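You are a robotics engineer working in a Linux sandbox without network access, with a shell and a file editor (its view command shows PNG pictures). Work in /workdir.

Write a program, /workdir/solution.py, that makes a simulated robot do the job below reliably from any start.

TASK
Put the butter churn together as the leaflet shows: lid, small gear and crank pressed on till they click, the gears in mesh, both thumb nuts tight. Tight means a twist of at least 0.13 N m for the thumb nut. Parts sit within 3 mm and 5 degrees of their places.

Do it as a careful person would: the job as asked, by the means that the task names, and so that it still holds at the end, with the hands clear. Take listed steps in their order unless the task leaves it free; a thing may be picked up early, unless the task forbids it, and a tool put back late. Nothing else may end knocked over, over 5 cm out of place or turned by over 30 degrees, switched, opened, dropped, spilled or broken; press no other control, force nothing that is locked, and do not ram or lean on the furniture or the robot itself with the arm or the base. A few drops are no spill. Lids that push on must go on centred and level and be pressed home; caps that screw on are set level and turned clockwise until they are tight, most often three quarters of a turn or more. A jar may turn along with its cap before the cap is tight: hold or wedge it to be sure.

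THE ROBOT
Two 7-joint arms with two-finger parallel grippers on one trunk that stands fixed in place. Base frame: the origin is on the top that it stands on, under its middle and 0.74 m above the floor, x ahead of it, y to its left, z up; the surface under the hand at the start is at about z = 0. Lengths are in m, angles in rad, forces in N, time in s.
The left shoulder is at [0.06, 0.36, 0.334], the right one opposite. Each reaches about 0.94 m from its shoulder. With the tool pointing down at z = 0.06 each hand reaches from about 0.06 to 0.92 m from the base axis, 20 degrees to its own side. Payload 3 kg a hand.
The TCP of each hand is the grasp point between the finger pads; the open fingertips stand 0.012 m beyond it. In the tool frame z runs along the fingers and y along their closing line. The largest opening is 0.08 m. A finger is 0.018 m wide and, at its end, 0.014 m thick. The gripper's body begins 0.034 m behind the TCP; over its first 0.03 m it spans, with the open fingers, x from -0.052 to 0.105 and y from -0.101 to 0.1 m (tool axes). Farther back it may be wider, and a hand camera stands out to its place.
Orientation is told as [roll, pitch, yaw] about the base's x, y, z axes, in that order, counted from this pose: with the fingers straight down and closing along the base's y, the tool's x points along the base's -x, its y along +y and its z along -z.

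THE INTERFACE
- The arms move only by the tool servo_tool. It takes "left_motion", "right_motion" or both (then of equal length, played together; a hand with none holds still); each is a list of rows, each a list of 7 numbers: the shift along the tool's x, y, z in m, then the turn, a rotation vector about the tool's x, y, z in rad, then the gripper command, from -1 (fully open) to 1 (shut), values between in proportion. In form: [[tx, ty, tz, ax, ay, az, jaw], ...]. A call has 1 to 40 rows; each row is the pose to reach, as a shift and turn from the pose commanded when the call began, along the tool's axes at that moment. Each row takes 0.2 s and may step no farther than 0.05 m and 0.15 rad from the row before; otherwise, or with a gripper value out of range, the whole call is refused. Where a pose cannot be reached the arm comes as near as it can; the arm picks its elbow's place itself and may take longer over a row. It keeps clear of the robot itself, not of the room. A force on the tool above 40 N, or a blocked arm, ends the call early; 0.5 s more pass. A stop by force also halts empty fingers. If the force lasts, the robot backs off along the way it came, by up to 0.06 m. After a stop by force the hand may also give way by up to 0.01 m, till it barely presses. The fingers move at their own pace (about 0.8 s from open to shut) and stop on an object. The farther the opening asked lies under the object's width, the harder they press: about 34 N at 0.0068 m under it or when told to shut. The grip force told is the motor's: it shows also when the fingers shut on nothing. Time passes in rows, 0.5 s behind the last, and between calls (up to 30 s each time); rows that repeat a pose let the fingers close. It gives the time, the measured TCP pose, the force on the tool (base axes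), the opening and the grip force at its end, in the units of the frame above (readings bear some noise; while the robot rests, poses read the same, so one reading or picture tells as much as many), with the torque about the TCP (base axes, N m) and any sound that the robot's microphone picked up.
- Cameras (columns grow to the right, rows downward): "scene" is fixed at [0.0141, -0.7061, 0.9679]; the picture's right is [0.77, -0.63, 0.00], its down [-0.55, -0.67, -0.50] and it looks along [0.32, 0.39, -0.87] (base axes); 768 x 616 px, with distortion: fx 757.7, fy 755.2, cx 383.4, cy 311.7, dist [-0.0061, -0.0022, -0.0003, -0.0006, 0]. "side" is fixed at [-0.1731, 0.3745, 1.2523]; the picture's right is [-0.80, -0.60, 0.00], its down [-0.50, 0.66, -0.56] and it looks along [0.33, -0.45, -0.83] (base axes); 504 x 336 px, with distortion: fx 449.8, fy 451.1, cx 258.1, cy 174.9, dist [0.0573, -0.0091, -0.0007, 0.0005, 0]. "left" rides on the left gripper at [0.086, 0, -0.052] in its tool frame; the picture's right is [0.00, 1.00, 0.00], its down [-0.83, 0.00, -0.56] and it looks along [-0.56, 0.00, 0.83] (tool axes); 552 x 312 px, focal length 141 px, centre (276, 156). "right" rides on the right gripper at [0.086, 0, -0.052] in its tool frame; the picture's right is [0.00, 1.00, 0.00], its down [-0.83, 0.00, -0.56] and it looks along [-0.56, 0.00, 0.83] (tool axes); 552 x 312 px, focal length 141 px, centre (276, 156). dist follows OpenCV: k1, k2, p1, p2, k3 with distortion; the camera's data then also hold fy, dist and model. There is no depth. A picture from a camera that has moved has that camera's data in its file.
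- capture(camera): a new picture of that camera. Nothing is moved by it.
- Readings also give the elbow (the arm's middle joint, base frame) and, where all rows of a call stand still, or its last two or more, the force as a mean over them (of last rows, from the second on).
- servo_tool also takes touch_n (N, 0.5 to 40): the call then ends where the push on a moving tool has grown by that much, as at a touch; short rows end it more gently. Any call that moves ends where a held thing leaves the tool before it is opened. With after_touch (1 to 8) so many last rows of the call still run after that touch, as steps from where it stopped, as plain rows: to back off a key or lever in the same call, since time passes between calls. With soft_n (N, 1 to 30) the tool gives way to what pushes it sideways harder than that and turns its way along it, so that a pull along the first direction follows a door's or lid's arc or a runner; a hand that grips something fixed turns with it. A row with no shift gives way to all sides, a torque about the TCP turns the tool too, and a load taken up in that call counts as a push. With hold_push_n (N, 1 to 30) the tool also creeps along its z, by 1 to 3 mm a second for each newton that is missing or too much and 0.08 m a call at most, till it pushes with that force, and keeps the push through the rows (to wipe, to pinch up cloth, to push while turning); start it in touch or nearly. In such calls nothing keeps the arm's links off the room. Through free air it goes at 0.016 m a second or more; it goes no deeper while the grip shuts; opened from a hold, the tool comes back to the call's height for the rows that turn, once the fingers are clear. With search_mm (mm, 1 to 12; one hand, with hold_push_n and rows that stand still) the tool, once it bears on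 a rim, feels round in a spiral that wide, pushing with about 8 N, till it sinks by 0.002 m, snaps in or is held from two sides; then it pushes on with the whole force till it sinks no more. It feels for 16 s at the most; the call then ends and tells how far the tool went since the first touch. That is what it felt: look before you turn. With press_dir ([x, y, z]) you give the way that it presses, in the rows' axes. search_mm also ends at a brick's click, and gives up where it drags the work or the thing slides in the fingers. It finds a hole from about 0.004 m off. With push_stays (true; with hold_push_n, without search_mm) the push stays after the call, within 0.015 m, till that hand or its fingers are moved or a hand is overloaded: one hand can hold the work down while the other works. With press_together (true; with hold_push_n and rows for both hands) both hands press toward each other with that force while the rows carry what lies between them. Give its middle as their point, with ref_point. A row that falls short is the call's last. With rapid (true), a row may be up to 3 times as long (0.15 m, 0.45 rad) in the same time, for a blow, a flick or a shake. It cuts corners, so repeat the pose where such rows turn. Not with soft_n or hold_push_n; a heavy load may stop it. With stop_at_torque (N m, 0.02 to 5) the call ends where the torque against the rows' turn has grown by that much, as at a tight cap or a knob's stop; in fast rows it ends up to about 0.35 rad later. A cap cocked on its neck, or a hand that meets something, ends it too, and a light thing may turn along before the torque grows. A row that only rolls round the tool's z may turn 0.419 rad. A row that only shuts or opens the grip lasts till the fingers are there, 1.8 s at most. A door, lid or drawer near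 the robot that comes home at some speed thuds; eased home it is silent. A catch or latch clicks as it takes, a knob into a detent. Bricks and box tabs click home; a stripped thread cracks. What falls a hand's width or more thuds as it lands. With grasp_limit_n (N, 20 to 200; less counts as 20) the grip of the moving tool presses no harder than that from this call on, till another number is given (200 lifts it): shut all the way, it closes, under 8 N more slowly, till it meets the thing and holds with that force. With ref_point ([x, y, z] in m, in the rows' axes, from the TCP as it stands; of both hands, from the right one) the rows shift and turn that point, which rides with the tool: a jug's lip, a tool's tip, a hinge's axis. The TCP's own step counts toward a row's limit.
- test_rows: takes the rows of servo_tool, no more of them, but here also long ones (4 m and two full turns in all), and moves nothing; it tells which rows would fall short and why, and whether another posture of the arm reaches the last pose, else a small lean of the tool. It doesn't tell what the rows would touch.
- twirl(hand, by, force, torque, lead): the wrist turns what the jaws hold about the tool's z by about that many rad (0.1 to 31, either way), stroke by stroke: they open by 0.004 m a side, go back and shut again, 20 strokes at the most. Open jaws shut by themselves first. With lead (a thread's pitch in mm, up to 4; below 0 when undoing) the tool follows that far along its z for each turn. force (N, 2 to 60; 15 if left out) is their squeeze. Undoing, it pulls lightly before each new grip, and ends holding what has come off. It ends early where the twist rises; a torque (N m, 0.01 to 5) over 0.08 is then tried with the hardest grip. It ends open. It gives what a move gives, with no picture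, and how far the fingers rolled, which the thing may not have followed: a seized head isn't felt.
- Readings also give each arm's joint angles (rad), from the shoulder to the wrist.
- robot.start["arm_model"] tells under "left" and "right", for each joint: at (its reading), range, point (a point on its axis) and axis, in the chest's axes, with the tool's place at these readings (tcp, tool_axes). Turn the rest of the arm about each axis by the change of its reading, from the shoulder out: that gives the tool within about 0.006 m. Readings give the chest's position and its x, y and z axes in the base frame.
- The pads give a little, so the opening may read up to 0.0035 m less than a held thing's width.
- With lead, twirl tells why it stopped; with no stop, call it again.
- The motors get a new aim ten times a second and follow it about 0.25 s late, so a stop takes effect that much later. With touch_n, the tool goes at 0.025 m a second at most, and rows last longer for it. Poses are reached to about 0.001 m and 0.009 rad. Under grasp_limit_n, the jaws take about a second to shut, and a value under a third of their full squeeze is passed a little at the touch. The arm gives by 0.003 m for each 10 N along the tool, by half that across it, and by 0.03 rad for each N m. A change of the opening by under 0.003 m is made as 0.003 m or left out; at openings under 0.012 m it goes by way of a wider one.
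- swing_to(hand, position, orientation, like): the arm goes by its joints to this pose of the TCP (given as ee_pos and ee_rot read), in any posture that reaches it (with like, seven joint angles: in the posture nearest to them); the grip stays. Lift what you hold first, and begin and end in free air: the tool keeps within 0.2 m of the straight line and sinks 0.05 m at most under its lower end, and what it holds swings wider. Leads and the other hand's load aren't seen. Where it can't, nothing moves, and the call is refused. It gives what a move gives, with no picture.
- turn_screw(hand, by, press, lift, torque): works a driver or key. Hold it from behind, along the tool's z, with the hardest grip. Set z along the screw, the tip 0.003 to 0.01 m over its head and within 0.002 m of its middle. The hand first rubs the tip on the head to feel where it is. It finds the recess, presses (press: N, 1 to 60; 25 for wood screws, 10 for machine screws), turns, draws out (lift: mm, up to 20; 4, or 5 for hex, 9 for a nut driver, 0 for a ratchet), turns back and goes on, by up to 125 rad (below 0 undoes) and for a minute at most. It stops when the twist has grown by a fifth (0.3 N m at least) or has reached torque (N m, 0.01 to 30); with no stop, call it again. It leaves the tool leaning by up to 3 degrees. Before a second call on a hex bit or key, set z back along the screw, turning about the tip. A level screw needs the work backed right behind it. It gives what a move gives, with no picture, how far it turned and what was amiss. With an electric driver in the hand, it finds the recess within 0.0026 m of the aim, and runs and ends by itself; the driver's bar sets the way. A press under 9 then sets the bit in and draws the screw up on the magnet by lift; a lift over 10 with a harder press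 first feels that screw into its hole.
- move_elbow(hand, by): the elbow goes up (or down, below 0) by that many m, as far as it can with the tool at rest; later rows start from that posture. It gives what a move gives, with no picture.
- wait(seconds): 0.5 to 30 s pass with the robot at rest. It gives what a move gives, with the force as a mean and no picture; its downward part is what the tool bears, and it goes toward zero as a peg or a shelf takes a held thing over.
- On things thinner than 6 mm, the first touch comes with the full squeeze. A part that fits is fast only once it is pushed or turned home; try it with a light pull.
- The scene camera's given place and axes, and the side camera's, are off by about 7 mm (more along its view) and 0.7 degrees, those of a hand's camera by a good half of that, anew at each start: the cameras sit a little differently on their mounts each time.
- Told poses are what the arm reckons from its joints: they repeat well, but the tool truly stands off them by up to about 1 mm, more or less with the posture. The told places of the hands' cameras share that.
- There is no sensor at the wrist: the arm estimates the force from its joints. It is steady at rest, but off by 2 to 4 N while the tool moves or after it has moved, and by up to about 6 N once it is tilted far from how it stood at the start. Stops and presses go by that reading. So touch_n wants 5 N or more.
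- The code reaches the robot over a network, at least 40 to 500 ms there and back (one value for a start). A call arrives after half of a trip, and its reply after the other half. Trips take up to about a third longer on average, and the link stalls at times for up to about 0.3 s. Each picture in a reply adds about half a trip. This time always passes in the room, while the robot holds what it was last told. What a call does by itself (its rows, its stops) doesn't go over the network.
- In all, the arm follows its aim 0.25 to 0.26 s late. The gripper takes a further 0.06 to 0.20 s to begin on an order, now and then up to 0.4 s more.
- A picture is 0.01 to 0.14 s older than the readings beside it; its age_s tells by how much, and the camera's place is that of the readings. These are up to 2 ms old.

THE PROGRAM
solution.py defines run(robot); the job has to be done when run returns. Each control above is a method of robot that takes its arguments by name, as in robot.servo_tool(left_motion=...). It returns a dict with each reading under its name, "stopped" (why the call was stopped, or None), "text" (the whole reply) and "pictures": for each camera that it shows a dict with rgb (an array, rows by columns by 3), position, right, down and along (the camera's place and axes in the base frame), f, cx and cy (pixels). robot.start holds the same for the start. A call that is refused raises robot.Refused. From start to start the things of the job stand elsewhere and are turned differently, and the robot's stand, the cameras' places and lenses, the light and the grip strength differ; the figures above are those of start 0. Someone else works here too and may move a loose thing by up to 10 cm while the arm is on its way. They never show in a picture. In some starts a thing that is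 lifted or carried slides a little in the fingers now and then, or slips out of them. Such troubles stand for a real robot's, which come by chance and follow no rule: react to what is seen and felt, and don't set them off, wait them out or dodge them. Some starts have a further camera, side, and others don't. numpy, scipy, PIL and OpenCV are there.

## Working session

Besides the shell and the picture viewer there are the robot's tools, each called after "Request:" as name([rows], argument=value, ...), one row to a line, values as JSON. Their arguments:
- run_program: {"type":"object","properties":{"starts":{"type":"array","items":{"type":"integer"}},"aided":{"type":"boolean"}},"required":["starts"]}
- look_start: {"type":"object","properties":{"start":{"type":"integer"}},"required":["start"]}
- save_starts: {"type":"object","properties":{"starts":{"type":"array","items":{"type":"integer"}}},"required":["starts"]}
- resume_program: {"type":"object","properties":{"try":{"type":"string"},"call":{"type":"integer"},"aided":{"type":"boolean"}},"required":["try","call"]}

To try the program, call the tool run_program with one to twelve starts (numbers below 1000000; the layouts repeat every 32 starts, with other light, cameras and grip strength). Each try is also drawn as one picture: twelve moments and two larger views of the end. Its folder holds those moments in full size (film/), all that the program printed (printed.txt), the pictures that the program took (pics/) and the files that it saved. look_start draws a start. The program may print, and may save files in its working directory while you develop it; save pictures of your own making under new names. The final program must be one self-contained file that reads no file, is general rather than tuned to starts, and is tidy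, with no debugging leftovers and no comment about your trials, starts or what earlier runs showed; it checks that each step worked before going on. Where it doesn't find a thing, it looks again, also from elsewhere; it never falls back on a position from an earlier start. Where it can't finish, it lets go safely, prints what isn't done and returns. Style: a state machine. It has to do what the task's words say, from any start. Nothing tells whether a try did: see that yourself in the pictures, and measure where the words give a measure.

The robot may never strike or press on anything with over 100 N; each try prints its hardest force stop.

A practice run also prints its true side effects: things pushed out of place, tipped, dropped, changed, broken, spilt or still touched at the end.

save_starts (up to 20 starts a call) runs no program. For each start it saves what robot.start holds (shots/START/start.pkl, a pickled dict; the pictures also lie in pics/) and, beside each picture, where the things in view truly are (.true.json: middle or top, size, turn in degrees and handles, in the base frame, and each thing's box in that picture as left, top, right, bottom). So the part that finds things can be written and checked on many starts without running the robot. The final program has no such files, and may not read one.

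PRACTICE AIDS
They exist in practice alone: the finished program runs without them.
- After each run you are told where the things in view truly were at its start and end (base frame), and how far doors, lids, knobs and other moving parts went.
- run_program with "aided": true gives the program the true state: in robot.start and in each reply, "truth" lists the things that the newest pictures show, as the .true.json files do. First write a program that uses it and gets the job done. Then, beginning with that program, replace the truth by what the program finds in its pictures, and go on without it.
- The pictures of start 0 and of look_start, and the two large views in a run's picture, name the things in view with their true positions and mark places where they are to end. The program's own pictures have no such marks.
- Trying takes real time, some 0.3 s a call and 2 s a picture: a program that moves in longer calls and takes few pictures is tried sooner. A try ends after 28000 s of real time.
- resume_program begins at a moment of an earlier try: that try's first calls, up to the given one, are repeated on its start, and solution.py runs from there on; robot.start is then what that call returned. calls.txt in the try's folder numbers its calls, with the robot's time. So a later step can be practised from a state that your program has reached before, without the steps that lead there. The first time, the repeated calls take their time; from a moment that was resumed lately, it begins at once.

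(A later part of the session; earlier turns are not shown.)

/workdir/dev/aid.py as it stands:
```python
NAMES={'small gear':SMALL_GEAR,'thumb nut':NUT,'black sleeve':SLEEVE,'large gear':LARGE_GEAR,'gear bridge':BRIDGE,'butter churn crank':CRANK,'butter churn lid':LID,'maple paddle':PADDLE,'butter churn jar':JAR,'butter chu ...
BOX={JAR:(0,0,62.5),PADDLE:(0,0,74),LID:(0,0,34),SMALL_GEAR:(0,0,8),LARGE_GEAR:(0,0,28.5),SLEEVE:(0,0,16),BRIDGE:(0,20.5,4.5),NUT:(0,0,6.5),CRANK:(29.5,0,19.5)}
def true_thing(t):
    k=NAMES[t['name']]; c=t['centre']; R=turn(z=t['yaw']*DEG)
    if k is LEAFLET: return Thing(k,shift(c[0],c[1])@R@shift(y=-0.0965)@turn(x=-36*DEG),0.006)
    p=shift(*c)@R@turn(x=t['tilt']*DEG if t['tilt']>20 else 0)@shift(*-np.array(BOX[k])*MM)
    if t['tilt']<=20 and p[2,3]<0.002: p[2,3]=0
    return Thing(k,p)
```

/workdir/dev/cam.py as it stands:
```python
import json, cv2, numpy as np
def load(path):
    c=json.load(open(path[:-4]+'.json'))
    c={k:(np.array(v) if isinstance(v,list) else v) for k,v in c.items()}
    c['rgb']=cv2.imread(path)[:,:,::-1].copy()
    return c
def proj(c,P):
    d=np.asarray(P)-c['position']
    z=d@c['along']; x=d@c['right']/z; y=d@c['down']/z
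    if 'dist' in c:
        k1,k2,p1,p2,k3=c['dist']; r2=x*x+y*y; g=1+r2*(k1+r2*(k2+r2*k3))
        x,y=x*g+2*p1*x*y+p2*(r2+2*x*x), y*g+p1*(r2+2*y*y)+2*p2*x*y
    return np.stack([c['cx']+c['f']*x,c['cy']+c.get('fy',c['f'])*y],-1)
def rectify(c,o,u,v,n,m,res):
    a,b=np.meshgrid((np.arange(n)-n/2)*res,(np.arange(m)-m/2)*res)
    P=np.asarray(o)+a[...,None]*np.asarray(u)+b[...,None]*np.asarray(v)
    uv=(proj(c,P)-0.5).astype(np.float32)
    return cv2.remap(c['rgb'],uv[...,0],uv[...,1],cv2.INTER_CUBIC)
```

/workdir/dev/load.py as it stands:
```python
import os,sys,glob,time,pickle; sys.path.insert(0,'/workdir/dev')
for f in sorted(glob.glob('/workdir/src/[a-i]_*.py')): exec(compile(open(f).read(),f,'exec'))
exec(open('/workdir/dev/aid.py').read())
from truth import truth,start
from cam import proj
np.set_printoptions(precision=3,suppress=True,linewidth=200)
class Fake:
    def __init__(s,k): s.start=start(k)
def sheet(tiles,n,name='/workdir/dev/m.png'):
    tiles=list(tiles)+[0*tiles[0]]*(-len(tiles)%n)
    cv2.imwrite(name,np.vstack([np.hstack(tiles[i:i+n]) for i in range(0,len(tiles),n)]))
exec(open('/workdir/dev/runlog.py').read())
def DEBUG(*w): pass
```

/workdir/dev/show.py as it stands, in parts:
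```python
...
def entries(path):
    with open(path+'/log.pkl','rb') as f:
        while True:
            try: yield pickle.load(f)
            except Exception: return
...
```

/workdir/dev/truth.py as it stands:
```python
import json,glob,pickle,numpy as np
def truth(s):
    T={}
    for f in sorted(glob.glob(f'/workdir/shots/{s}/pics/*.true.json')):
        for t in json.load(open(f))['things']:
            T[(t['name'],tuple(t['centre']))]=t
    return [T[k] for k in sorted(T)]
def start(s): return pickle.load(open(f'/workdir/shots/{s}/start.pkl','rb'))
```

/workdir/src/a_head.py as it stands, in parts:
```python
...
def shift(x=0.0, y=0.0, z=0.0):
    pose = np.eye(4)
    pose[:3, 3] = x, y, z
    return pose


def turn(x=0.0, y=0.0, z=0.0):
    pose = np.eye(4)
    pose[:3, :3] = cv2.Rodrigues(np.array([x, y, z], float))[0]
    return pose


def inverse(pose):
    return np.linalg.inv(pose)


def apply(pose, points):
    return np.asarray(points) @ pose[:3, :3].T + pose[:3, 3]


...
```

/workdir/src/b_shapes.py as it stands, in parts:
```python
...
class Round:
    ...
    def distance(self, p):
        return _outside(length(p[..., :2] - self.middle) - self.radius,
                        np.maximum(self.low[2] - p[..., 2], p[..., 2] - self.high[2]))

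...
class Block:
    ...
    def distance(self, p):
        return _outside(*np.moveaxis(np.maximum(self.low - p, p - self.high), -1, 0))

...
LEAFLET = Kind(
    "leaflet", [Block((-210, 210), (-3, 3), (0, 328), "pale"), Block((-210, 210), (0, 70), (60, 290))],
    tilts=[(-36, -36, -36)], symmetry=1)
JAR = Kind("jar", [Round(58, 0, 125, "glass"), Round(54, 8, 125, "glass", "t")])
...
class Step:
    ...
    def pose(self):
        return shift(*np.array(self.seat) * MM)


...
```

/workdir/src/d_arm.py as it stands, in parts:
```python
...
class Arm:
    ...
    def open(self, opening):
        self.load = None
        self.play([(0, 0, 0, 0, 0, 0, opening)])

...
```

```bash
cd /workdir && cat src/h_find.py | sed -n '150,371p'
```

```text
            return view.sample(free, view.project(points)) * nearness

        postures = arm.chain.all_round((0.34, 0.48, 0.62), [0.32], ROUND[::4])
        postures = postures[(arm.chain.tool(postures)[:, 0, 3] > 0.15) & (room.clearance(arm, postures, 0.08) > 0.02)]
        if not len(postures):
            return
        model = next(view for view in self.first if view.arm is arm)
        hand = Thing(Shape(Balls(hand_spheres(0.08))), model.tool)
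        prospects = np.array([apply(model.tool @ inverse(pose), cells[0]) for pose in arm.chain.tool(postures)])
        gains = 1 - np.exp(-worth(model, prospects, 1 - model.covered([hand])))
        while True:
            seen = sum(worth(view, cells, view.free * (1 - view.covered(room.things)))[0] for view in self.views)
            news = gains @ (wanted * np.exp(-seen)) * 0.025 ** 2
            if news.max() < enough:
                return
            best = np.argmax(news / (4 + np.abs(postures - arm.posture).max(1)))
            gains[length(postures - postures[best]) < 0.8] = 0
            room.travel(arm, postures[best])
            self.views.append(self.look(arm))
            room.table = find_table(self.first + self.views, room.arms)

    def sights(self, thing, views, pivot=None, most=400):
        """The thing's edges in the views; they move about the pivot or, without one, with each view's hand."""
        others = [other for other in self.room.things if other is not thing]
        sights = []
        for view in views:
            lines = outline(view, thing, others + view.load)
            lines = lines[::len(lines) * len(views) // most + 1]
            weight = min(0.3 / length(thing.pose[:3, 3] - view.pose[:3, 3]), 1) ** 2
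            sights.append(Edges(view, lines, view.tool if pivot is None else pivot, weight))
        return sights

    def sharpen(self, thing, views, reach, swing=8 * DEG):
        """Slides and turns a thing on the table till its edges fit, and tells how well they do.

        The edges of glass are faint, so they count for more, provided that much of them shows.
        """
        turns = thing.kind.symmetry or not thing.upright
        sights = self.sights(thing, views, shift(*thing.centre))
        move, score = align(sights, [reach, reach, 0, 0, 0, swing if turns else 0])
        thing.pose = about(thing.centre, move) @ thing.pose
        shown = max(len(edges.points) for edges in sights) * len(views) / 200
        return score * (1.4 * min(shown, 1) if "glass" in thing.kind.samples else 1)

    def calibrate(self, arm, spans, things=()):
        """Finds how the hand's camera sits, from the fingers and from things whose places are known."""
        views = [view for view in self.first + self.views if view.arm is arm]
        sights = [Edges(view, finger_edges(view)[k % 3::3], view.tool, 2 / len(views)) for k, view in enumerate(views)]
        for thing in things:
            sights += self.sights(thing, views[1:], most=120)
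        arm.mount = inverse(align(sights, spans)[0]) @ arm.mount

    def find(self, kinds):
        """Fills the room with those kinds of things that the survey's views show; returns the kinds that they don't."""
        room, missing = self.room, list(kinds)
        known, room.things = room.things, []
        for thing in known:
            if thing.kind in missing and self.still_there(thing):
                room.things.append(thing)
                missing.remove(thing.kind)
        brass = []
        for thing in filter(None, map(self.discover, list(missing))):
            room.things.append(thing)
            missing.remove(thing.kind)
            brass += [thing] * (thing.kind in (NUT, SMALL_GEAR))
        self.sort_out(brass)
        return missing

    def still_there(self, thing):
        score = self.sharpen(thing, self.views, 6 * MM)
        return score + self.search(thing, self.views).likeness_at(thing.pose) / 2 > self.CLEARLY

    def discover(self, kind):
        """A further thing of that kind that both colours and edges bear out, or None."""
        phantoms = []
        for border in (False, False, True, True):
            search = Search(kind, self.views, self.room.table, self.room.things + phantoms, border)
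            poses = search.best()
            if poses:
                thing = Thing(kind, poses[0])
                _, score = self.polish(thing, self.views, poses, self.UPRIGHT)
                if score > self.SEEN and search.likeness_at(thing.pose) > self.ALIKE:
                    return thing
                phantoms.append(Thing(kind, poses[0]))
        return None

    def sort_out(self, brass):
        """The small gear and the thumb nuts have one colour; the gear is the one whose edges say so most."""
        gear = next((thing for thing in brass if thing.kind is SMALL_GEAR), None)
        if gear and len(brass) > 1:
            for thing in brass:
                thing.pose = shift(*thing.centre[:2])
            likeliest = max(brass, key=lambda thing: self.gear_like(thing, self.views))
            gear.kind, likeliest.kind = likeliest.kind, SMALL_GEAR

    def doubt(self, thing, view):
        """If a small gear that could not be taken looks like a nut from close by, the likeliest nut is the gear."""
        nuts = [other for other in self.room.things if other.kind is NUT]
        if nuts and thing.kind is SMALL_GEAR and thing.upright and self.gear_like(thing, [view]) < 0:
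            max(nuts, key=lambda nut: self.gear_like(nut, self.views)).kind, thing.kind = SMALL_GEAR, NUT

    def other_side_up(self, bridge, view):
        """Whether a flat bridge shows another side than was thought, which is put right. Its top has broad rings."""
        rings = apply(bridge.pose, BRIDGE_RINGS) * (1, 1, 0) + (0, 0, 9 * MM)
        top_shows = view.sample(view.colour("brass"), view.project(rings)).mean(1).max() > 0.72
        DEBUG("rings", view.sample(view.colour("brass"), view.project(rings)).mean(1))
        wrong = abs(bridge.pose[2, 2]) > 0.99 and top_shows != bridge.upright
        if wrong:
            bridge.pose = about(bridge.centre, turn(*np.pi * bridge.pose[:3, 1])) @ bridge.pose
        return wrong

    def variants(self, thing, views, pose):
        """Poses to fit from. Colours tell little about how a lid is turned, or which way a small part lies."""
        thing.pose = pose
        if thing.kind.size > 0.05 or abs(pose[2, 2]) > 0.99:
            self.sharpen(thing, views, max(8 * MM, thing.kind.size / 10))
            if not (thing.upright and "pale" in thing.kind.samples):
                return [thing.pose]
        return [thing.turned(angle) for angle in ROUND]

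    def merit(self, thing, views, score):
        """What speaks for a fitted pose. The sharpness of its edges is not enough to tell how a part rests."""
        if len(thing.kind.rests) == 1:
            return score
        others = [other for other in self.room.things if other is not thing]
        return 0.2 * score + sum(edge_support(view, thing, others) + area_support(view, thing) for view in views)

    def likeliest(self, thing, views, poses, reach, upright=0.0):
        """Fits a thing from each pose and keeps the best, with a bonus if upright. Tells its merit and sharpness."""
        fits = []
        for thing.pose in poses:
            score = self.sharpen(thing, views, reach)
            fits.append((self.merit(thing, views, score) + upright * thing.upright, thing.pose))
        DEBUG("polish", thing.kind.name, str([(round(tilt(f[1]) / DEG), round(float(f[0]), 2)) for f in sorted(fits, key=first)[::-1][:4]]))
        merit, thing.pose = max(fits, key=first)
        return merit, self.sharpen(thing, views, 4 * MM)

    def polish(self, thing, views, starts, upright=0.0):
        poses = [pose for start in starts for pose in self.variants(thing, views, start)]
        return self.likeliest(thing, views, poses, 4 * MM, upright)

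    def gear_like(self, thing, views):
        """By how much an upright brass part's edges are more like the small gear's than a thumb nut's."""
        kind, pose, scores = thing.kind, thing.pose, []
        for thing.kind in (SMALL_GEAR, NUT):
            scores.append(self.sharpen(thing, views, 4 * MM))
            thing.pose = pose
        thing.kind = kind
        return scores[0] - scores[1]

    def survey(self, kinds):
        """Looks the table over, more closely if something is missing, and returns the kinds that stay missing."""
        room = self.room
        room.floor, self.views = LEAFLET_HEIGHT, []
        for enough in (0.04, 0.025):
            for arm in room.arms[::-1]:
                self.tour(arm, enough)
                self.calibrate(arm, [0.011] * 3 + [0] * 3)
            missing = self.find(kinds)
            if not missing:
                break
        for _ in range(2):
            for arm in room.arms[::-1]:
                self.calibrate(arm, [0.002] * 3 + [0.012] * 3, room.things)
            for thing in room.things:
                self.sharpen(thing, self.views, 4 * MM, 3 * DEG)
        room.floor = 0.0
        return missing

    def search(self, thing, views, border=False):
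        others = [other for other in self.room.things if other is not thing]
        return Search(thing.kind, views, self.room.table, others, border)

    def locate(self, thing, view):
        """Fits a thing as it stood or, if that fits better, as its colours show it now. Tells how far it has moved."""
        before = thing.pose
        score = self.sharpen(thing, [view], 8 * MM)
        fits = [(self.merit(thing, [view], score) + self.AS_IT_STOOD * (1 + thing.revisions), score, thing.pose)]
        others = [pose for pose in self.search(thing, [view]).best(thing.centre) if thing.way_from(pose) > 6 * MM]
        if others:
            fits.append((*self.polish(thing, [view], others), thing.pose))
        merit, score, thing.pose = max(fits, key=first)
        DEBUG("locate", thing.kind.name, [(round(float(f[0]), 2), round(float(f[1]), 2)) for f in fits].__repr__(), thing.pose, round(np.arccos(thing.pose[2, 2].clip(-1, 1)) / DEG))
        if score < self.SEEN or merit < self.LEAST_MERIT:
            thing.pose = before
            raise Trouble(f"the {thing.kind.name} is not to be seen where it was")
        thing.revisions += thing.pose[:3, 2] @ before[:3, 2] < 0.7
        return thing.way_from(before)

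    def review(self, arm, target):
        """Looks whether the target and the things round it are still in their places, and follows any that moved."""
        view = self.look(arm)
        if arm.load:
            self.measure_hold(arm, view)
        moves = [self.locate(target, view)] if target else []
        for thing in self.room.things:
            if thing is not target and thing.kind is not LEAFLET:
                likeness, seen = self.search(thing, [view]).likeness(thing.pose, flat_moves((0, -4 * MM, 4 * MM)))
                if seen[0] > 0.6 and likeness.max() < -0.1:
                    DEBUG("gone", thing.kind.name, round(likeness.max(), 2))
                    moves.append(self.locate(thing, view))
        return max(moves, default=0) < 8 * MM

    def measure_hold(self, arm, view):
        """Finds how the part sits in the fingers. Its height and tilt stay as they were unless it has clearly slid."""
        thing, pivot = view.load[0], view.tool @ shift(z=PAD_MIDDLE)
        sights = [Edges(view, outline(view, thing), pivot)]
        roll = 5 * DEG * bool(thing.kind.symmetry or not thing.upright)
        (move, score), (slid, better) = (align(sights, [6 * MM, 1.5 * MM, rise, 0, tip, roll])
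                                         for rise, tip in ((0, 0), (8 * MM, 15 * DEG)))
        DEBUG("hold", round(score, 2), round(better, 2), (move[:3, 3] / MM).round(1), (slid[:3, 3] / MM).round(1), (rotvec(slid) / DEG).round())
        if max(score, better) < self.SEEN:
            raise Trouble(f"the {thing.kind.name} does not show in the fingers as it should")
        thing.pose = pivot @ (slid if better > score + 0.15 else move) @ inverse(pivot) @ thing.pose
        arm.hold = inverse(view.tool) @ thing.pose

    def height_of(self, part, view):
        """How high above its place on the churn a part shows, or None if it doesn't show there."""
        spans = [MM, MM, 0.02, 0, 0, 8 * DEG * bool(part.kind.symmetry)]
        move, score = align(self.sights(part, [view], part.pose), spans)
        DEBUG("height", round(score, 2), (move[:3, 3] / MM).round(1))
        return move[2, 3] if score > self.SEEN else None
```

```bash
cd /workdir && export OMP_NUM_THREADS=1 && cat > dev/t46.py <<'E'
exec(open('/workdir/dev/load.py').read())
T=pickle.load(open('/workdir/dev/tables.pkl','rb')); out=[]
for k in range(32):
    cx,cy,yaw,hx,hy=T[k]; P=shift(cx,cy)@turn(z=yaw)
    things=[true_thing(t) for t in truth(k)]
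    jar=[t for t in things if t.kind is JAR][0]; leaf=[t for t in things if t.kind is LEAFLET][0]
    p=apply(inverse(P),jar.pose[:3,3])
    out.append((k,round(1e3*min(hx-abs(p[0]),hy-abs(p[1]))),round(1e3*float(leaf.kind.distance(leaf.pose,jar.pose[None,:3,3]+(0,0,0.02),1.0)[0]))))
print(out)
E
timeout 200 python dev/t46.py
```

```text
[(0, 261, 356), (1, 240, 375), (2, 383, 172), (3, 418, 217), (4, 353, 258), (5, 377, 163), (6, 218, 372), (7, 244, 323), (8, 328, 117), (9, 354, 139), (10, 278, 306), (11, 318, 257), (12, 343, 136), (13, 341, 276), (14, 323, 140), (15, 253, 361), (16, 390, 234), (17, 392, 215), (18, 333, 288), (19, 326, 100), (20, 402, 187), (21, 308, 304), (22, 353, 131), (23, 395, 197), (24, 358, 254), (25, 190, 424), (26, 242, 370), (27, 334, 281), (28, 306, 308), (29, 245, 377), (30, 262, 355), (31, 281, 332)]
```

```bash
cd /workdir && cat src/f_plan.py
```

```text
# ---------------------------------------------------------------- choosing grasps

HOVER = 0.055
LOOK_RISE = 0.016
TRAVEL_HEIGHT = 0.25
LEANS = np.arange(-45, 61, 7.5) * DEG


@dataclass
class Pick:
    """A way to take a thing. It goes straight to its place if direct; else it is set down again, or only slid."""
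    thing: Thing
    grip: Grip
    lane: Lane
    direct: bool = False
    slide: np.ndarray = None

    @property
    def hold(self):
        return inverse(self.lane.pose) @ self.thing.pose


def grasp_pose(thing, grip, yaw, lean):
    """The tool's pose for a grip; a leaning hand stands higher, so that its fingertips go no lower."""
    x, y, z = apply(thing.pose, np.array(grip.point) * MM)
    z = max(z, 9 * MM) + (7.2 * np.cos(lean) + 9.6 * abs(np.sin(lean)) - 7.2) * MM
    return pointing(x, y, z, yaw, lean) @ shift(z=-PAD_MIDDLE)


def grasp_yaws(thing, grip):
    line = grip.line(thing.pose)
    if line is None:
        return ROUND
    return np.arctan2(line[1], line[0]) + np.array([-90, 90]) * DEG if abs(line[2]) < 0.2 else []


def follow(pose, grip, before, after):
    """A planned grasp, carried along with a small move of its thing."""
    point, old, new = np.array(grip.point) * MM, grip.line(before), grip.line(after)
    swing = 0.0 if old is None or new is None else np.arctan2(np.cross(old, new)[2], old[:2] @ new[:2])
    return shift(*apply(after, point)) @ turn(z=swing) @ shift(*-apply(before, point)) @ pose


def upright_lean(hold):
    """How the hand leans while the thing that it holds stands upright."""
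    return np.arctan2(hold[0, 2], -hold[2, 2])


class Planner:
    """Finds an arm and a grasp that put a part in its place, or else set it down where that can be done."""

    def __init__(self, room):
        self.room = room

    def margins(self):
        """Makes the room's margins ever smaller, for as long as no plan is found."""
        for self.room.leeway in (0.0, 3 * MM, 6 * MM):
            yield

    def choose(self, step, things):
        """The best pick for a step. Where room is scarce, the idle arm makes way, and then the margins shrink."""
        for _ in self.margins():
            for busy in [self.room.churn, *things]:
                for arm in self.room.arms[::-1]:
                    self.room.park(arm, busy.pose[:3, 3])
                pick = self.direct(step, things, self.room.arms) or self.indirect(step, things)
                if pick:
                    return pick
        for _ in self.margins():
            pick = self.tug(things)
            if pick:
                return pick
        self.room.barred = []
        raise Trouble(f"no arm can take the {step.kind.name}")

    def way_on(self, step, arm):
        """A lane for setting down the part that the arm now holds."""
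        for _ in self.margins():
            lane = self.staging(arm, step, arm.grip, arm.hold)
            if lane:
                return lane
        raise Trouble(f"there is no place to stand the {step.kind.name}")

    def picks(self, arm, thing, leans, swivel=0.0, grips=()):
        """The grasps that the arm can take, best first."""
        found = []
        margin, thing.margin = thing.margin, 0.5 * MM
        for grip in grips or thing.kind.grips:
            choices = [(yaw, lean) for yaw in grasp_yaws(thing, grip) for lean in leans]
            if choices and (thing.upright or grip.fallen):
                poses = [grasp_pose(thing, grip, *choice) for choice in choices]
                height = TRAVEL_HEIGHT + grip.point[2] * MM / 2
                for lane in self.room.lanes(arm, poses, grip.opening, HOVER, height, swivel):
                    lane.cost += 2 * abs(choices[lane.index][1]) + 2 * self.blind_spots(thing, lane)
                    found.append(Pick(thing, grip, lane))
        thing.margin = margin
        return sorted(found, key=lambda pick: pick.lane.cost)

    def blind_spots(self, thing, lane):
        """From how many of the two places where the hand's camera looks at a thing the churn or the mast hides it."""
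        rays = np.array([apply(pose, HAND_CAMERA) for pose in (lane.top, shift(z=HOVER) @ lane.pose)]) - thing.centre
        depths = [each.kind.hit(each.pose, thing.centre, unit(rays)) for each in (self.room.churn, self.room.mast)]
        return np.sum(np.min(depths, 0) < length(rays))

    def direct(self, step, things, arms):
        """The best pick after which a part can go straight to its place."""
        options = []
        for thing, arm in product([thing for thing in things if thing.upright], arms):
            picks = [pick for pick in self.picks(arm, thing, [0.0]) if pick.grip.fits]
            for pick in picks[:1] if picks and picks[0].grip.across is None else picks:
                lane = self.fitting(arm, step, pick.grip, pick.hold)
                if lane:
                    options.append((pick.lane.cost + lane.cost, replace(pick, direct=True)))
        return min(options, key=lambda option: option[0])[1] if options else None

    def indirect(self, step, things):
        """The best pick after which a part can be set down better than it is now."""
        for swivel in (0.0, 0.6, -0.6):
            options = [option for thing, arm in product(things, self.room.arms)
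                       for option in self.prospects(arm, thing, swivel)]
            for _, _, pick in sorted(options, key=first)[:6]:
                self.room.things.remove(pick.thing)
                staging = self.staging(pick.lane.arm, step, pick.grip, pick.hold)
                self.room.things.append(pick.thing)
                if staging:
                    return pick
        return None

    def prospects(self, arm, thing, swivel=0.0):
        """The best pick for each lean of the hand, with a cost and the least tilt at which it can leave the part."""
        picks = {}
        for pick in self.picks(arm, thing, LEANS, swivel):
            picks.setdefault((pick.grip.width, round(upright_lean(pick.hold) / DEG)), pick)
        return [(pick.lane.cost + 12 * cost, tilt(rest), pick) for pick in picks.values()
                for cost, _, rest in self.ways_down(thing.kind, pick.grip, pick.hold)[:1]]

    def tug(self, things):
        """The best pinch for sliding one of the parts towards an open place; even the pinch alone turns it."""
        options = []
        for width, thing, arm in product((20, 35, 50, 65), things, self.room.arms):
            grips = [Grip((s.low + s.high) / 2 / MM, width, rough=True) for s in thing.kind.solids if s.colour]
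            spots = self.spots([arm], 0.0)
            for pick in self.picks(arm, thing, LEANS[::2], grips=grips)[:4]:
                slides = np.array([np.eye(4), *self.slides(pick, OUTWARDS, np.arange(0.02, 0.13, 0.02))])
                left = cdist(thing.centre + slides[:, :3, 3], spots).min(1)
                cost = pick.lane.cost + 100 * (left.min() + width * MM)
                options.append((cost, replace(pick, slide=slides[left.argmin()])))
        return min(options, key=first)[1] if options else None

    def slides(self, pick, ways, distances):
        """The shifts over the table for which the hand and the thing in it have room all the way, shortest first."""
        room, thing, arm = self.room, pick.thing, pick.lane.arm
        slides = np.array([shift(*far * way) for far, way in product(distances, ways)])
        postures, good = arm.chain.solve(slides @ pick.lane.pose, pick.lane.posture)
        corners = apply(thing.pose, thing.kind.corners) + slides[:, None, :3, 3]
        room.things.remove(thing)
        good &= (arm.chain.slack(postures) > 0.07) & (room.clearance(arm, postures, pick.grip.opening) > 0)
        for other in room.things + room.fixtures:
            good &= other.kind.distance(other.pose, corners, 0.01).min(1) > 5 * MM
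        room.things.append(thing)
        return slides[np.logical_and.accumulate(good.reshape(len(distances), -1)).ravel()]

    def seats(self, step):
        """The poses in which the step's part may go on, each with a cost. The lid keeps its posts from the robot."""
        seat = self.room.churn.pose @ step.pose()
        if step.kind is BRIDGE:
            return [(seat, 0.0)]
        if step.kind is not LID:
            return [(seat @ turn(z=angle), 0.0) for angle in ROUND]
        away = min((seat[:2, 3] - thing.pose[:2, 3] for thing in self.room.fixtures), key=length)
        pin = np.arctan2(away[1], away[0]) - np.pi / 2
        weight = 4.0 if length(away) < 0.3 else 0.5
        return [(shift(*seat[:3, 3]) @ turn(z=pin + angle), weight * (abs(np.sin(angle)) + (np.cos(angle) < 0) / 4))
                for angle in ROUND]

    def fitting(self, arm, step, grip, hold):
        """The best lane for putting the held part on. A nut needs room for the hand to roll clockwise."""
        seats, costs = zip(*self.seats(step))
        poses = np.array(seats) @ inverse(hold)
        need = (step.entry - step.seat[2]) * MM + LOOK_RISE
        for swivel in (0.0, 0.5, -0.5, 1.0, -1.0):
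            lanes = self.room.lanes(arm, poses, grip.opening, need, TRAVEL_HEIGHT + grip.point[2] * MM, swivel)
            rolls = {lane.index: lane.posture[6] for lane in lanes}
            for lane in lanes:
                lane.cost += costs[lane.index]
                if step.kind is NUT:
                    ahead = [rolls.get((lane.index - k) % len(ROUND), np.inf) for k in range(len(ROUND))]
                    lane.sweep = ROUND[np.argmin([abs(b - a) < 1 for a, b in zip(ahead, ahead[1:] + [np.inf])])]
                    lane.cost += 12 / lane.sweep if lane.sweep > 0.7 else np.inf
            best = min(lanes, key=lambda lane: lane.cost, default=None)
            if best and best.cost < np.inf:
                return best
        return None

    def hemmed_in(self):
        """The parts beside the churn that no hand can get at."""
        room = self.room
        near = [thing for thing in room.things
                if thing.kind.grips and length((thing.centre - room.churn.centre)[:2]) < 0.16]
        return [thing for thing in near if not any(self.picks(arm, thing, LEANS[::2]) for arm in room.arms)]

    def way_out(self, arm):
        """The least slide of the held churn that frees the parts beside it; None if none is needed or none will do."""
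        churn, found = self.room.churn, None
        kind, pose = churn.kind, churn.pose
        held = Pick(churn, arm.grip, Lane(arm, arm.pose, arm.pose, arm.posture))
        churn.kind, self.room.leeway = churn_after(len(STEPS) - 1), 0.0
        for thing in self.hemmed_in()[:1]:
            ways = sorted(OUTWARDS, key=lambda way: way @ (thing.centre - churn.centre))[:9]
            for slide in self.slides(held, ways, (0.018, 0.026, 0.034)):
                churn.pose = slide @ pose
                if not self.hemmed_in():
                    found = slide
                    break
        churn.kind, churn.pose = kind, pose
        return found

    def can_fit(self, arm, step):
        thing = Thing(step.kind, np.eye(4))
        return any(self.fitting(arm, step, grip, inverse(grasp_pose(thing, grip, yaw, 0.0)))
                   for grip in step.kind.grips if grip.fits for yaw in grasp_yaws(thing, grip)[:2])

    def spots(self, arms, needed):
        """Places on the table with that much room round them and within easy reach of the arms, best first."""
        table = self.room.table
        size = table.kind.bounds.high - 0.1
        spots = apply(table.pose, grid(np.arange(-size[0], size[0], 0.02), np.arange(-size[1], size[1], 0.02), [0.0]))
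        free = np.full(len(spots), 0.11)
        for thing in self.room.things + self.room.fixtures:
            tall = apply(thing.pose, thing.kind.bounds.high)[2] > 0.05
            free = np.minimum(free, thing.kind.distance(thing.pose, spots + (0, 0, 0.01), 0.2) + (0 if tall else 0.02))
        strain = np.max([np.abs(length(spots - arm.chain.foot[:3, 3]) - 0.52) for arm in arms], 0)
        costs = 0.3 * np.maximum(strain - 0.1, 0) + 2 * np.maximum(strain - 0.2, 0) - free
        costs[(free < needed) | (spots[:, 0] < 0.15)] = np.inf
        found = []
        while costs.min() < np.inf and len(found) < 8:
            found.append(spots[costs.argmin()])
            costs[length(spots - found[-1]) < 0.07] = np.inf
        return found

    def ways_down(self, kind, grip, hold):
        """Ways to let a held part go over the origin, each as a cost, the tool's pose and the part's pose at rest."""
        hand, found = hand_spheres(grip.opening), []
        leans = wrap(upright_lean(hold) + np.arange(0, 360, 2.5) * DEG)
        for lean in leans[(leans > -46 * DEG) & (leans < 76 * DEG)]:
            pose = pointing(0, 0, 0, 0, lean)
            pose = kind.lowering(pose @ hold) @ shift(*-apply(pose @ hold, kind.middle)[:2]) @ pose
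            rest, sure = kind.settle(pose @ hold)
            if sure and self.room.headroom(apply(pose, hand[:, :3]), hand[:, 3]).min() > 0:
                fall, strain = abs(tilt(pose @ hold) - tilt(rest)), max(0.3 * (abs(lean) - 45 * DEG), 0.01 * abs(lean))
                found.append((tilt(rest) + fall + strain, pose, rest))
        return sorted(found, key=first)[::3]

    def serves(self, arm, step, thing):
        """Whether the arm could take a part from there to its place or, if it lies, turn it nearer to upright."""
        self.room.things.append(thing)
        if thing.upright:
            good = self.direct(step, [thing], [arm]) is not None
        else:
            good = any(least < tilt(thing.pose) - 0.1 for _, least, _ in self.prospects(arm, thing))
        self.room.things.pop()
        return good

    def staging(self, arm, step, grip, hold):
        """A lane for setting the held part down, as nearly upright as may be, where it can be taken for its step."""
        kind = step.kind
        needed = min(length((kind.bounds.high - kind.middle)[:2]) + 0.03, 0.09)
        takers = [each for each in (arm, self.room.other(arm)) if self.can_fit(each, step)]
        places = [(taker, spot) for taker in takers for spot in self.spots([arm, taker], needed)]
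        for (_, pose, rest), (taker, spot) in product(self.ways_down(kind, grip, hold), places):
            moves = np.array([shift(*spot) @ turn(z=yaw) for yaw in ROUND])
            lanes = self.room.lanes(arm, moves @ pose, grip.opening, HOVER, TRAVEL_HEIGHT)
            for lane in sorted(lanes, key=lambda lane: lane.cost)[:6 if kind.symmetry or tilt(rest) > 0.1 else 1]:
                if self.serves(taker, step, Thing(kind, moves[lane.index] @ rest)):
                    return lane
        return None
```

Request:
run_program(starts=[227,229,232,243,246,249], aided=true)

```text
start 227: the program ran to its end; ended at 1628 s after 863 calls; force stops 0; side effects: none; picture: runs/035_start227/film.png
truly, at the start (base frame, m): butter churn jar middle [0.31, -0.129, 0.063], turned 37.0 degrees; maple paddle middle [0.193, 0.04, 0.074], turned -18.0 degrees; large gear middle [0.192, -0.26, 0.029], turned 54.0 degrees; gear bridge middle [0.315, -0.297, 0.005], turned -45.0 degrees; black sleeve middle [0.077, 0.179, 0.016], turned -10.0 degrees; black sleeve middle [0.127, -0.144, 0.016], turned 65.0 degrees; butter churn lid middle [0.527, -0.234, 0.034], turned -151.0 degrees; small gear middle [0.119, 0.144, 0.008], turned -46.0 degrees; thumb nut middle [0.322, -0.414, 0.007], turned -167.0 degrees; thumb nut middle [0.409, -0.282, 0.007], turned 25.0 degrees; butter churn crank middle [0.553, -0.414, 0.012], turned -82.0 degrees; butter churn leaflet middle [0.506, 0.12, 0.133], turned -44.0 degrees
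truly, at the end (base frame, m): butter churn jar middle [0.301, -0.109, 0.063], turned 36.0 degrees; maple paddle middle [0.301, -0.109, 0.082], turned -50.0 degrees; large gear middle [0.333, -0.124, 0.171], turned 77.0 degrees; gear bridge middle [0.319, -0.118, 0.166], turned -117.0 degrees; black sleeve middle [0.32, -0.071, 0.146], turned -89.0 degrees; black sleeve middle [0.282, -0.146, 0.146], turned 90.0 degrees; butter churn lid middle [0.301, -0.109, 0.151], turned -117.0 degrees; small gear middle [0.301, -0.109, 0.151], turned -126.0 degrees; thumb nut middle [0.32, -0.071, 0.178], turned -28.0 degrees; thumb nut middle [0.282, -0.146, 0.178], turned 90.0 degrees; butter churn crank middle [0.319, -0.099, 0.208], turned 123.0 degrees
pick: the bridge is no longer held as it was taken
pick: the thumb nut is no longer held as it was taken
pick: the fingers did not close on the thumb nut
The butter churn is put together.
[calls 861 sim 1628 real 2353 cpu 358]

start 229: the program ran to its end; ended at 1743 s after 980 calls; force stops 0; side effects: none; picture: runs/035_start229/film.png
truly, at the start (base frame, m): butter churn jar middle [0.407, 0.064, 0.063], turned -89.0 degrees; maple paddle middle [0.569, 0.386, 0.074], turned 27.0 degrees; large gear middle [0.215, -0.001, 0.029], turned -126.0 degrees; gear bridge middle [0.334, -0.079, 0.005], turned -99.0 degrees; black sleeve middle [0.508, 0.196, 0.016], turned 23.0 degrees; black sleeve middle [0.349, 0.488, 0.016], turned 116.0 degrees; butter churn lid middle [0.46, -0.142, 0.034], turned 82.0 degrees; small gear middle [0.246, 0.066, 0.008], turned -179.0 degrees; thumb nut middle [0.503, 0.024, 0.007], turned -111.0 degrees; thumb nut middle [0.453, -0.242, 0.007], turned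 11.0 degrees; butter churn crank middle [0.298, -0.214, 0.012], turned 24.0 degrees; butter churn leaflet middle [0.668, 0.061, 0.133], turned -91.0 degrees
truly, at the end (base frame, m): butter churn jar middle [0.411, 0.061, 0.063], turned -86.0 degrees; maple paddle middle [0.411, 0.061, 0.082], turned -41.0 degrees; large gear middle [0.376, 0.053, 0.171], turned -164.0 degrees; gear bridge middle [0.391, 0.057, 0.167], turned 103.0 degrees; black sleeve middle [0.401, 0.101, 0.146], turned 10.0 degrees; black sleeve middle [0.42, 0.019, 0.146], turned -180.0 degrees; butter churn lid middle [0.411, 0.061, 0.151], turned 103.0 degrees; small gear middle [0.411, 0.061, 0.151], turned 172.0 degrees; thumb nut middle [0.42, 0.02, 0.178], turned 61.0 degrees; thumb nut middle [0.402, 0.102, 0.178], turned 113.0 degrees; butter churn crank middle [0.396, 0.032, 0.208], turned -46.0 degrees
pick: the crank is no longer held as it was taken
aim: the crank is no longer held as it was taken
pick: the crank is no longer held as it was taken
stage: the crank is no longer held as it was taken
The butter churn is put together.
[calls 979 sim 1743 real 2423 cpu 362]

start 232: the program ran to its end; ended at 1131 s after 672 calls; force stops 1, the hardest at 40 N; side effects: none; picture: runs/035_start232/film.png
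truly, at the start (base frame, m): butter churn jar middle [0.412, -0.145, 0.063], turned -16.0 degrees; maple paddle middle [0.415, 0.051, 0.074], turned 88.0 degrees; large gear middle [0.195, -0.192, 0.029], turned 34.0 degrees; gear bridge middle [0.281, -0.356, 0.005], turned -89.0 degrees; black sleeve middle [0.466, 0.183, 0.016], turned -23.0 degrees; black sleeve middle [0.232, 0.076, 0.016], turned -111.0 degrees; butter churn lid middle [0.41, -0.358, 0.034], turned -176.0 degrees; small gear middle [0.257, 0.136, 0.008], turned 15.0 degrees; thumb nut middle [0.437, -0.252, 0.007], turned 54.0 degrees; thumb nut middle [0.34, -0.553, 0.007], turned -159.0 degrees; butter churn crank middle [0.213, -0.529, 0.012], turned 46.0 degrees; butter churn leaflet middle [0.626, -0.139, 0.133], turned -88.0 degrees
truly, at the end (base frame, m): butter churn jar middle [0.396, -0.16, 0.063], turned -31.0 degrees; maple paddle middle [0.396, -0.161, 0.082], turned 43.0 degrees; large gear middle [0.431, -0.152, 0.171], turned 21.0 degrees; gear bridge middle [0.415, -0.156, 0.166], turned -76.0 degrees; black sleeve middle [0.406, -0.201, 0.146], turned -53.0 degrees; black sleeve middle [0.385, -0.12, 0.146], turned 153.0 degrees; butter churn lid middle [0.396, -0.161, 0.151], turned -76.0 degrees; small gear middle [0.396, -0.161, 0.151], turned -10.0 degrees; thumb nut middle [0.385, -0.12, 0.178], turned 77.0 degrees; thumb nut middle [0.406, -0.201, 0.178], turned -15.0 degrees; butter churn crank middle [0.406, -0.165, 0.209], turned -151.0 degrees
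pick: stopped in row 5 (left hand): the force on the tool passed its limit at 40 N (the readings are from after the stop); the commanded pose is now the measured one
The butter churn is put together.
[calls 672 sim 1131 real 1778 cpu 244]

start 243: the program ran to its end; ended at 1875 s after 1003 calls; force stops 0; side effects: none; picture: runs/035_start243/film.png
truly, at the start (base frame, m): butter churn jar middle [0.414, 0.015, 0.063], turned 6.0 degrees; maple paddle middle [0.265, 0.018, 0.074], turned -176.0 degrees; large gear middle [0.332, 0.407, 0.029], turned -98.0 degrees; gear bridge middle [0.223, -0.169, 0.005], turned -80.0 degrees; black sleeve middle [0.131, 0.179, 0.016], turned -42.0 degrees; black sleeve middle [0.46, 0.117, 0.016], turned -52.0 degrees; butter churn lid middle [0.385, -0.208, 0.034], turned -85.0 degrees; small gear middle [0.356, 0.198, 0.008], turned -58.0 degrees; thumb nut middle [0.332, -0.375, 0.007], turned 32.0 degrees; thumb nut middle [0.116, -0.217, 0.007], turned 53.0 degrees; butter churn crank middle [0.427, -0.362, 0.012], turned -42.0 degrees; butter churn leaflet middle [0.613, -0.022, 0.133], turned -88.0 degrees
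truly, at the end (base frame, m): butter churn jar middle [0.433, 0.007, 0.063], turned -61.0 degrees; maple paddle middle [0.433, 0.007, 0.082], turned 139.0 degrees; large gear middle [0.445, -0.027, 0.171], turned -20.0 degrees; gear bridge middle [0.439, -0.013, 0.167], turned -161.0 degrees; black sleeve middle [0.472, 0.021, 0.146], turned -124.0 degrees; black sleeve middle [0.394, -0.006, 0.146], turned -96.0 degrees; butter churn lid middle [0.433, 0.007, 0.151], turned -161.0 degrees; small gear middle [0.433, 0.007, 0.151], turned -156.0 degrees; thumb nut middle [0.394, -0.007, 0.178], turned -18.0 degrees; thumb nut middle [0.473, 0.021, 0.178], turned -69.0 degrees; butter churn crank middle [0.426, -0.049, 0.208], turned -131.0 degrees
pick: the large gear is no longer held as it was taken
check: the sleeve does not show in its place
pick: the thumb nut is no longer held as it was taken
The butter churn is put together.
[calls 1003 sim 1875 real 2626 cpu 375]

start 246: the program ran to its end; ended at 1302 s after 680 calls; force stops 0; side effects: none; picture: runs/035_start246/film.png
truly, at the start (base frame, m): butter churn jar middle [0.402, -0.141, 0.063], turned 96.0 degrees; maple paddle middle [0.269, -0.322, 0.074], turned -69.0 degrees; large gear middle [0.144, -0.211, 0.029], turned -58.0 degrees; gear bridge middle [0.433, -0.353, 0.005], turned -44.0 degrees; black sleeve middle [0.186, -0.01, 0.016], turned -76.0 degrees; black sleeve middle [0.095, 0.122, 0.016], turned -41.0 degrees; butter churn lid middle [0.625, -0.321, 0.034], turned 141.0 degrees; small gear middle [0.235, 0.085, 0.008], turned -141.0 degrees; thumb nut middle [0.702, -0.419, 0.007], turned 8.0 degrees; thumb nut middle [0.556, -0.422, 0.007],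 turned 166.0 degrees; butter churn crank middle [0.486, -0.513, 0.012], turned 65.0 degrees; butter churn leaflet middle [0.629, -0.03, 0.133], turned -39.0 degrees
truly, at the end (base frame, m): butter churn jar middle [0.402, -0.153, 0.063], turned 90.0 degrees; maple paddle middle [0.402, -0.153, 0.082], turned -68.0 degrees; large gear middle [0.37, -0.169, 0.171], turned -48.0 degrees; gear bridge middle [0.384, -0.162, 0.167], turned 116.0 degrees; black sleeve middle [0.383, -0.115, 0.146], turned -39.0 degrees; black sleeve middle [0.419, -0.19, 0.146], turned -149.0 degrees; butter churn lid middle [0.402, -0.153, 0.151], turned 116.0 degrees; small gear middle [0.402, -0.153, 0.151], turned 158.0 degrees; thumb nut middle [0.42, -0.191, 0.178], turned -161.0 degrees; thumb nut middle [0.383, -0.115, 0.178], turned -157.0 degrees; butter churn crank middle [0.383, -0.196, 0.208], turned -65.0 degrees
pick: the crank is no longer held as it was taken
pick: the crank is no longer held as it was taken
The butter churn is put together.
[calls 680 sim 1302 real 1923 cpu 257]

start 249: the program ran to its end; ended at 1411 s after 820 calls; force stops 0; side effects: none; picture: runs/035_start249/film.png
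truly, at the start (base frame, m): butter churn jar middle [0.16, -0.172, 0.063], turned -30.0 degrees; maple paddle middle [0.41, -0.061, 0.074], turned 144.0 degrees; large gear middle [0.271, 0.049, 0.029], turned 115.0 degrees; gear bridge middle [0.316, -0.32, 0.005], turned -108.0 degrees; black sleeve middle [0.51, -0.205, 0.016], turned 62.0 degrees; black sleeve middle [0.534, 0.067, 0.016], turned -179.0 degrees; butter churn lid middle [0.471, -0.447, 0.034], turned -29.0 degrees; small gear middle [0.405, -0.227, 0.008], turned -135.0 degrees; thumb nut middle [0.252, -0.491, 0.007], turned 62.0 degrees; thumb nut middle [0.207, -0.482, 0.007], turned -87.0 degrees; butter churn crank middle [0.598, -0.6, 0.012], turned 7.0 degrees; butter churn leaflet middle [0.683, -0.229, 0.133], turned -90.0 degrees
truly, at the end (base frame, m): butter churn jar middle [0.175, -0.196, 0.063], turned -55.0 degrees; maple paddle middle [0.175, -0.196, 0.082], turned 60.0 degrees; large gear middle [0.208, -0.181, 0.171], turned 54.0 degrees; gear bridge middle [0.194, -0.188, 0.166], turned -65.0 degrees; black sleeve middle [0.157, -0.158, 0.146], turned 30.0 degrees; black sleeve middle [0.193, -0.235, 0.146], turned 110.0 degrees; butter churn lid middle [0.175, -0.196, 0.151], turned -65.0 degrees; small gear middle [0.175, -0.196, 0.151], turned -169.0 degrees; thumb nut middle [0.193, -0.234, 0.178], turned 31.0 degrees; thumb nut middle [0.158, -0.158, 0.178], turned -104.0 degrees; butter churn crank middle [0.218, -0.154, 0.208], turned 70.0 degrees
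pick: the bridge is no longer held as it was taken
pick: the crank is no longer held as it was taken
The butter churn is put together.
[calls 820 sim 1411 real 2146 cpu 283]
```

```bash
cd /workdir && export OMP_NUM_THREADS=1 && cat dev/show.py | head -40 && cat > dev/t47.py <<'E'
import sys,glob,numpy as np
sys.path.insert(0,'/workdir/dev')
from show import entries
np.set_printoptions(precision=0,suppress=True,linewidth=220)
for path in sorted(sum([glob.glob('runs/'+p+'*') for p in sys.argv[1].split(',')],[])):
    st=None; last=None
    for n,name,kw,r in entries(path):
        if name=='note':
            if r[1]=='state':
                if r[2]=='RECOVER' and last:
                    m,nm,k,q=last; s='left' if 'left_motion' in k or k.get('hand')=='left' else 'right'
                    print(path[5:],m,st,nm,s,'tcp',np.array(q[s+'_ee_pos'])*1e3,'gap %.1f'%(q[s+'_finger_gap']*1e3),'grip',round(q[s+'_grip_force']),(q['stopped'] or '')[:60],[l for l in q['text'].splitlines() if 'heard' in l])
                st=r[2],r[3]
        elif name!='capture' and isinstance(r,dict): last=n,name,kw,r
E
timeout 400 python dev/t47.py 034,035
```

```text
import sys,pickle,numpy as np
np.set_printoptions(precision=1,suppress=True,linewidth=200)
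def entries(path):
    with open(path+'/log.pkl','rb') as f:
        while True:
            try: yield pickle.load(f)
            except Exception: return
def fmt(w):
    if isinstance(w,np.ndarray) and w.shape==(4,4): return str((w[:3,3]*1e3).round(1))
    if isinstance(w,list) and w and isinstance(w[0],(tuple,np.ndarray)): return ''
    if isinstance(w,np.ndarray): return np.array2string(w,precision=2)
    return str(w).replace('np.float64','').replace('np.float32','')
if __name__=='__main__':
    path=sys.argv[1]; keys=sys.argv[2].split(',') if len(sys.argv)>2 and sys.argv[2] else None; lo=int(sys.argv[3]) if len(sys.argv)>3 else 0; hi=int(sys.argv[4]) if len(sys.argv)>4 else 1e9
    line=''
    for n,name,kw,r in entries(path):
        if not lo<=n<=hi: continue
        if name=='note':
            if r[1]=='state':
                if r[2] in('PLAN','RECOVER','SURVEY'): print(line); line=''
                line+=f' <{r[2]}{r[3] if r[2]=="PLAN" else ""} c{n} t{r[0]}>'
            elif keys is None or r[1] in keys: line+=' '+' '.join(map(fmt,r[1:]))+';'
        elif keys and 'calls' in keys and name!='capture':
            s='left' if 'left_motion' in kw or kw.get('hand')=='left' else 'right'
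            line+=f"\n  {n} {name[:5]} {s[0]} {len(kw.get(s+'_motion',[]))} { {k:v for k,v in kw.items() if k not in ('left_motion','right_motion','hand','position','orientation','like')} } p={np.array(r[s+'_ee_pos'])*1e3} r={np.degrees(r[s+'_ee_rot'])} F={np.array(r[s+'_wrist_force'])} Mz={r[s+'_moment'][2]:.2f} g={r[s+'_finger_gap']*1e3:.1f} {(r['stopped'] or '')[:50]}"
    print(line)
034_start214 198 ('STAGE', 5) swing_to right tcp [ 518. -777.  250.] gap 0.0 grip 27 stopped (right hand): the held thing left the tool; the comm ['heard: thud, thud']
034_start214 301 ('PLAN', 5) swing_to left tcp [388. 272. 320.] gap 27.7 grip 0  []
034_start214 615 ('PICK', 8) servo_tool right tcp [ 702. -419.  241.] gap 0.0 grip 27 stopped in row 6 (right hand): the held thing left the tool; ['heard: thud']
034_start224 108 ('AIM', 2) swing_to left tcp [306. -49. 263.] gap 0.0 grip 30 stopped (left hand): the held thing left the tool; the comma ['heard: thud']
034_start224 428 ('PICK', 7) servo_tool right tcp [ 538. -596.   15.] gap 0.0 grip 28  []
034_start224 808 ('PICK', 9) servo_tool right tcp [ 236. -552.  179.] gap 0.0 grip 30 stopped in row 4 (right hand): the held thing left the tool; []
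035_start227 211 ('PICK', 6) servo_tool left tcp [ 314. -297.  174.] gap 0.0 grip 15 stopped in row 5 (left hand): the held thing left the tool;  []
035_start227 504 ('PICK', 8) servo_tool left tcp [ 155. -185.  181.] gap 0.0 grip 30 stopped in row 5 (left hand): the held thing left the tool;  []
035_start227 560 ('PICK', 8) servo_tool left tcp [ 149. -181.   15.] gap 0.0 grip 30  []
035_start229 676 ('PICK', 9) servo_tool left tcp [ 332. -223.  102.] gap 0.0 grip 25 stopped in row 3 (left hand): the held thing left the tool;  []
035_start229 757 ('AIM', 9) swing_to left tcp [ 241. -114.  192.] gap 0.0 grip 22 stopped (left hand): the held thing left the tool; the comma ['heard: thud']
035_start229 808 ('PICK', 9) servo_tool left tcp [ 255. -157.  148.] gap 0.0 grip 25 stopped in row 4 (left hand): the held thing left the tool;  []
035_start229 865 ('STAGE', 9) swing_to left tcp [181. -82. 250.] gap 0.0 grip 25 stopped (left hand): the held thing left the tool; the comma ['heard: thud']
035_start232 228 ('PICK', 7) servo_tool left tcp [ 437. -253.   84.] gap 36.2 grip 0 stopped in row 5 (left hand): the force on the tool passed i []
035_start243 124 ('PICK', 3) servo_tool right tcp [151.  71. 180.] gap 0.0 grip 26 stopped in row 4 (right hand): the held thing left the tool; []
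035_start243 304 ('CHECK', 5) servo_tool right tcp [415.  59. 204.] gap 27.0 grip 0  []
035_start243 615 ('PICK', 8) servo_tool left tcp [ 150. -111.  171.] gap 0.0 grip 26 stopped in row 4 (left hand): the held thing left the tool;  []
035_start246 536 ('PICK', 9) servo_tool right tcp [ 507. -494.  229.] gap 0.0 grip 29 stopped in row 6 (right hand): the held thing left the tool; ['heard: thud']
035_start246 610 ('PICK', 9) servo_tool right tcp [ 547. -783.  181.] gap 0.0 grip 29 stopped in row 5 (right hand): the held thing left the tool; []
035_start249 204 ('PICK', 6) servo_tool left tcp [ 317. -320.  140.] gap 0.0 grip 28 stopped in row 4 (left hand): the held thing left the tool;  []
035_start249 727 ('PICK', 9) servo_tool right tcp [ 627. -607.  264.] gap 0.0 grip 25 stopped in row 6 (right hand): the held thing left the tool; ['heard: thud']
```

```bash
cd /workdir && export OMP_NUM_THREADS=1 && timeout 200 python dev/show.py runs/035_start232 "calls,locate,take" 222 232 | cut -c1-260; cat dev/pics.py; ls runs/035_start232/pics | sed -n '1,400p' | awk -F_ '$1>=220 && $1<=235' | tr '\n' ' '
```

```text
  223 servo l 1 {} p=[ 430.1 -133.6  259.1] r=[  0.1   0.1 -58.6] F=[ 0.6 -2.   1.2] Mz=-0.15 g=75.4 
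 <PLAN7 c223 t382> <PICK c223 t382>
  224 servo l 1 {} p=[ 430.2 -133.6  258.8] r=[  0.1   0.2 -58.6] F=[ 0.7 -2.1  1.4] Mz=-0.15 g=36.2 
  225 swing l 0 {} p=[ 436.5 -253.2  254.7] r=[  0.1   0.  134.9] F=[ 0.2 -1.8  0.1] Mz=0.00 g=36.2 
  226 servo l 1 {} p=[ 436.5 -253.2  254.6] r=[  0.   0. 135.] F=[ 0.2 -1.7  0.2] Mz=0.00 g=36.2  locate thumb nut [(1.92, 2.11), (1.75, 1.73)] [ 437.3 -251.8    0. ] 0;
  228 servo l 5 {} p=[ 436.7 -252.6   83.8] r=[  0.   -0.5 135. ] F=[ 0.5 -2.9  1.4] Mz=0.16 g=36.2 stopped in row 5 (left hand): the force on the too
 <RECOVER c228 t392>
  229 wait r 0 {'seconds': 1.0} p=[  59.8 -900.   619.7] r=[  0.1   0.1 -90.2] F=[0.7 0.4 2.1] Mz=0.00 g=27.8 
  230 servo l 1 {} p=[ 436.7 -252.5   84. ] r=[  0.   -0.3 135. ] F=[-0.1 -2.6  0.9] Mz=0.17 g=36.2 
  231 servo l 4 {} p=[ 436.4 -251.9  255.2] r=[  0.1  -0.3 135. ] F=[ 0.3 -2.5 -0.4] Mz=-0.03 g=36.2 
 <SURVEY c231 t396>
  232 swing l 0 {} p=[498.4 -78.3 479.5] r=[ -0.1  -0.2 -45.1] F=[ 1.1 -3.8 -0.1] Mz=-0.14 g=36.2 
# python dev/pics.py runs/X n1,n2,... [zoom]   pictures by call number (nearest capture at or before)
import sys,cv2,numpy as np
sys.path.insert(0,'/workdir/dev')
from show import entries
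L={n:r for n,name,kw,r in entries(sys.argv[1]) if name=='capture'}; z=float(sys.argv[3]) if len(sys.argv)>3 else 1.2; tiles=[]
for n in map(int,sys.argv[2].split(',')):
    n=max(k for k in L if k<=n); p=list(L[n]['pictures'].values())[0]; im=cv2.resize(cv2.imdecode(p['rgb'],1)[...,::-1],None,fx=z,fy=z,interpolation=cv2.INTER_CUBIC); cv2.putText(im,str(n),(4,16),0,0.6,(0,0,255),2); tiles.append(im)
k=2 if z>0.85 else 3; tiles+=[0*tiles[0]]*(-len(tiles)%k); cv2.imwrite('/workdir/dev/m.png',np.vstack([np.hstack(tiles[i:i+k]) for i in range(0,len(tiles),k)]))
225_left.json 225_left.png 229_left.json 229_left.png 
```

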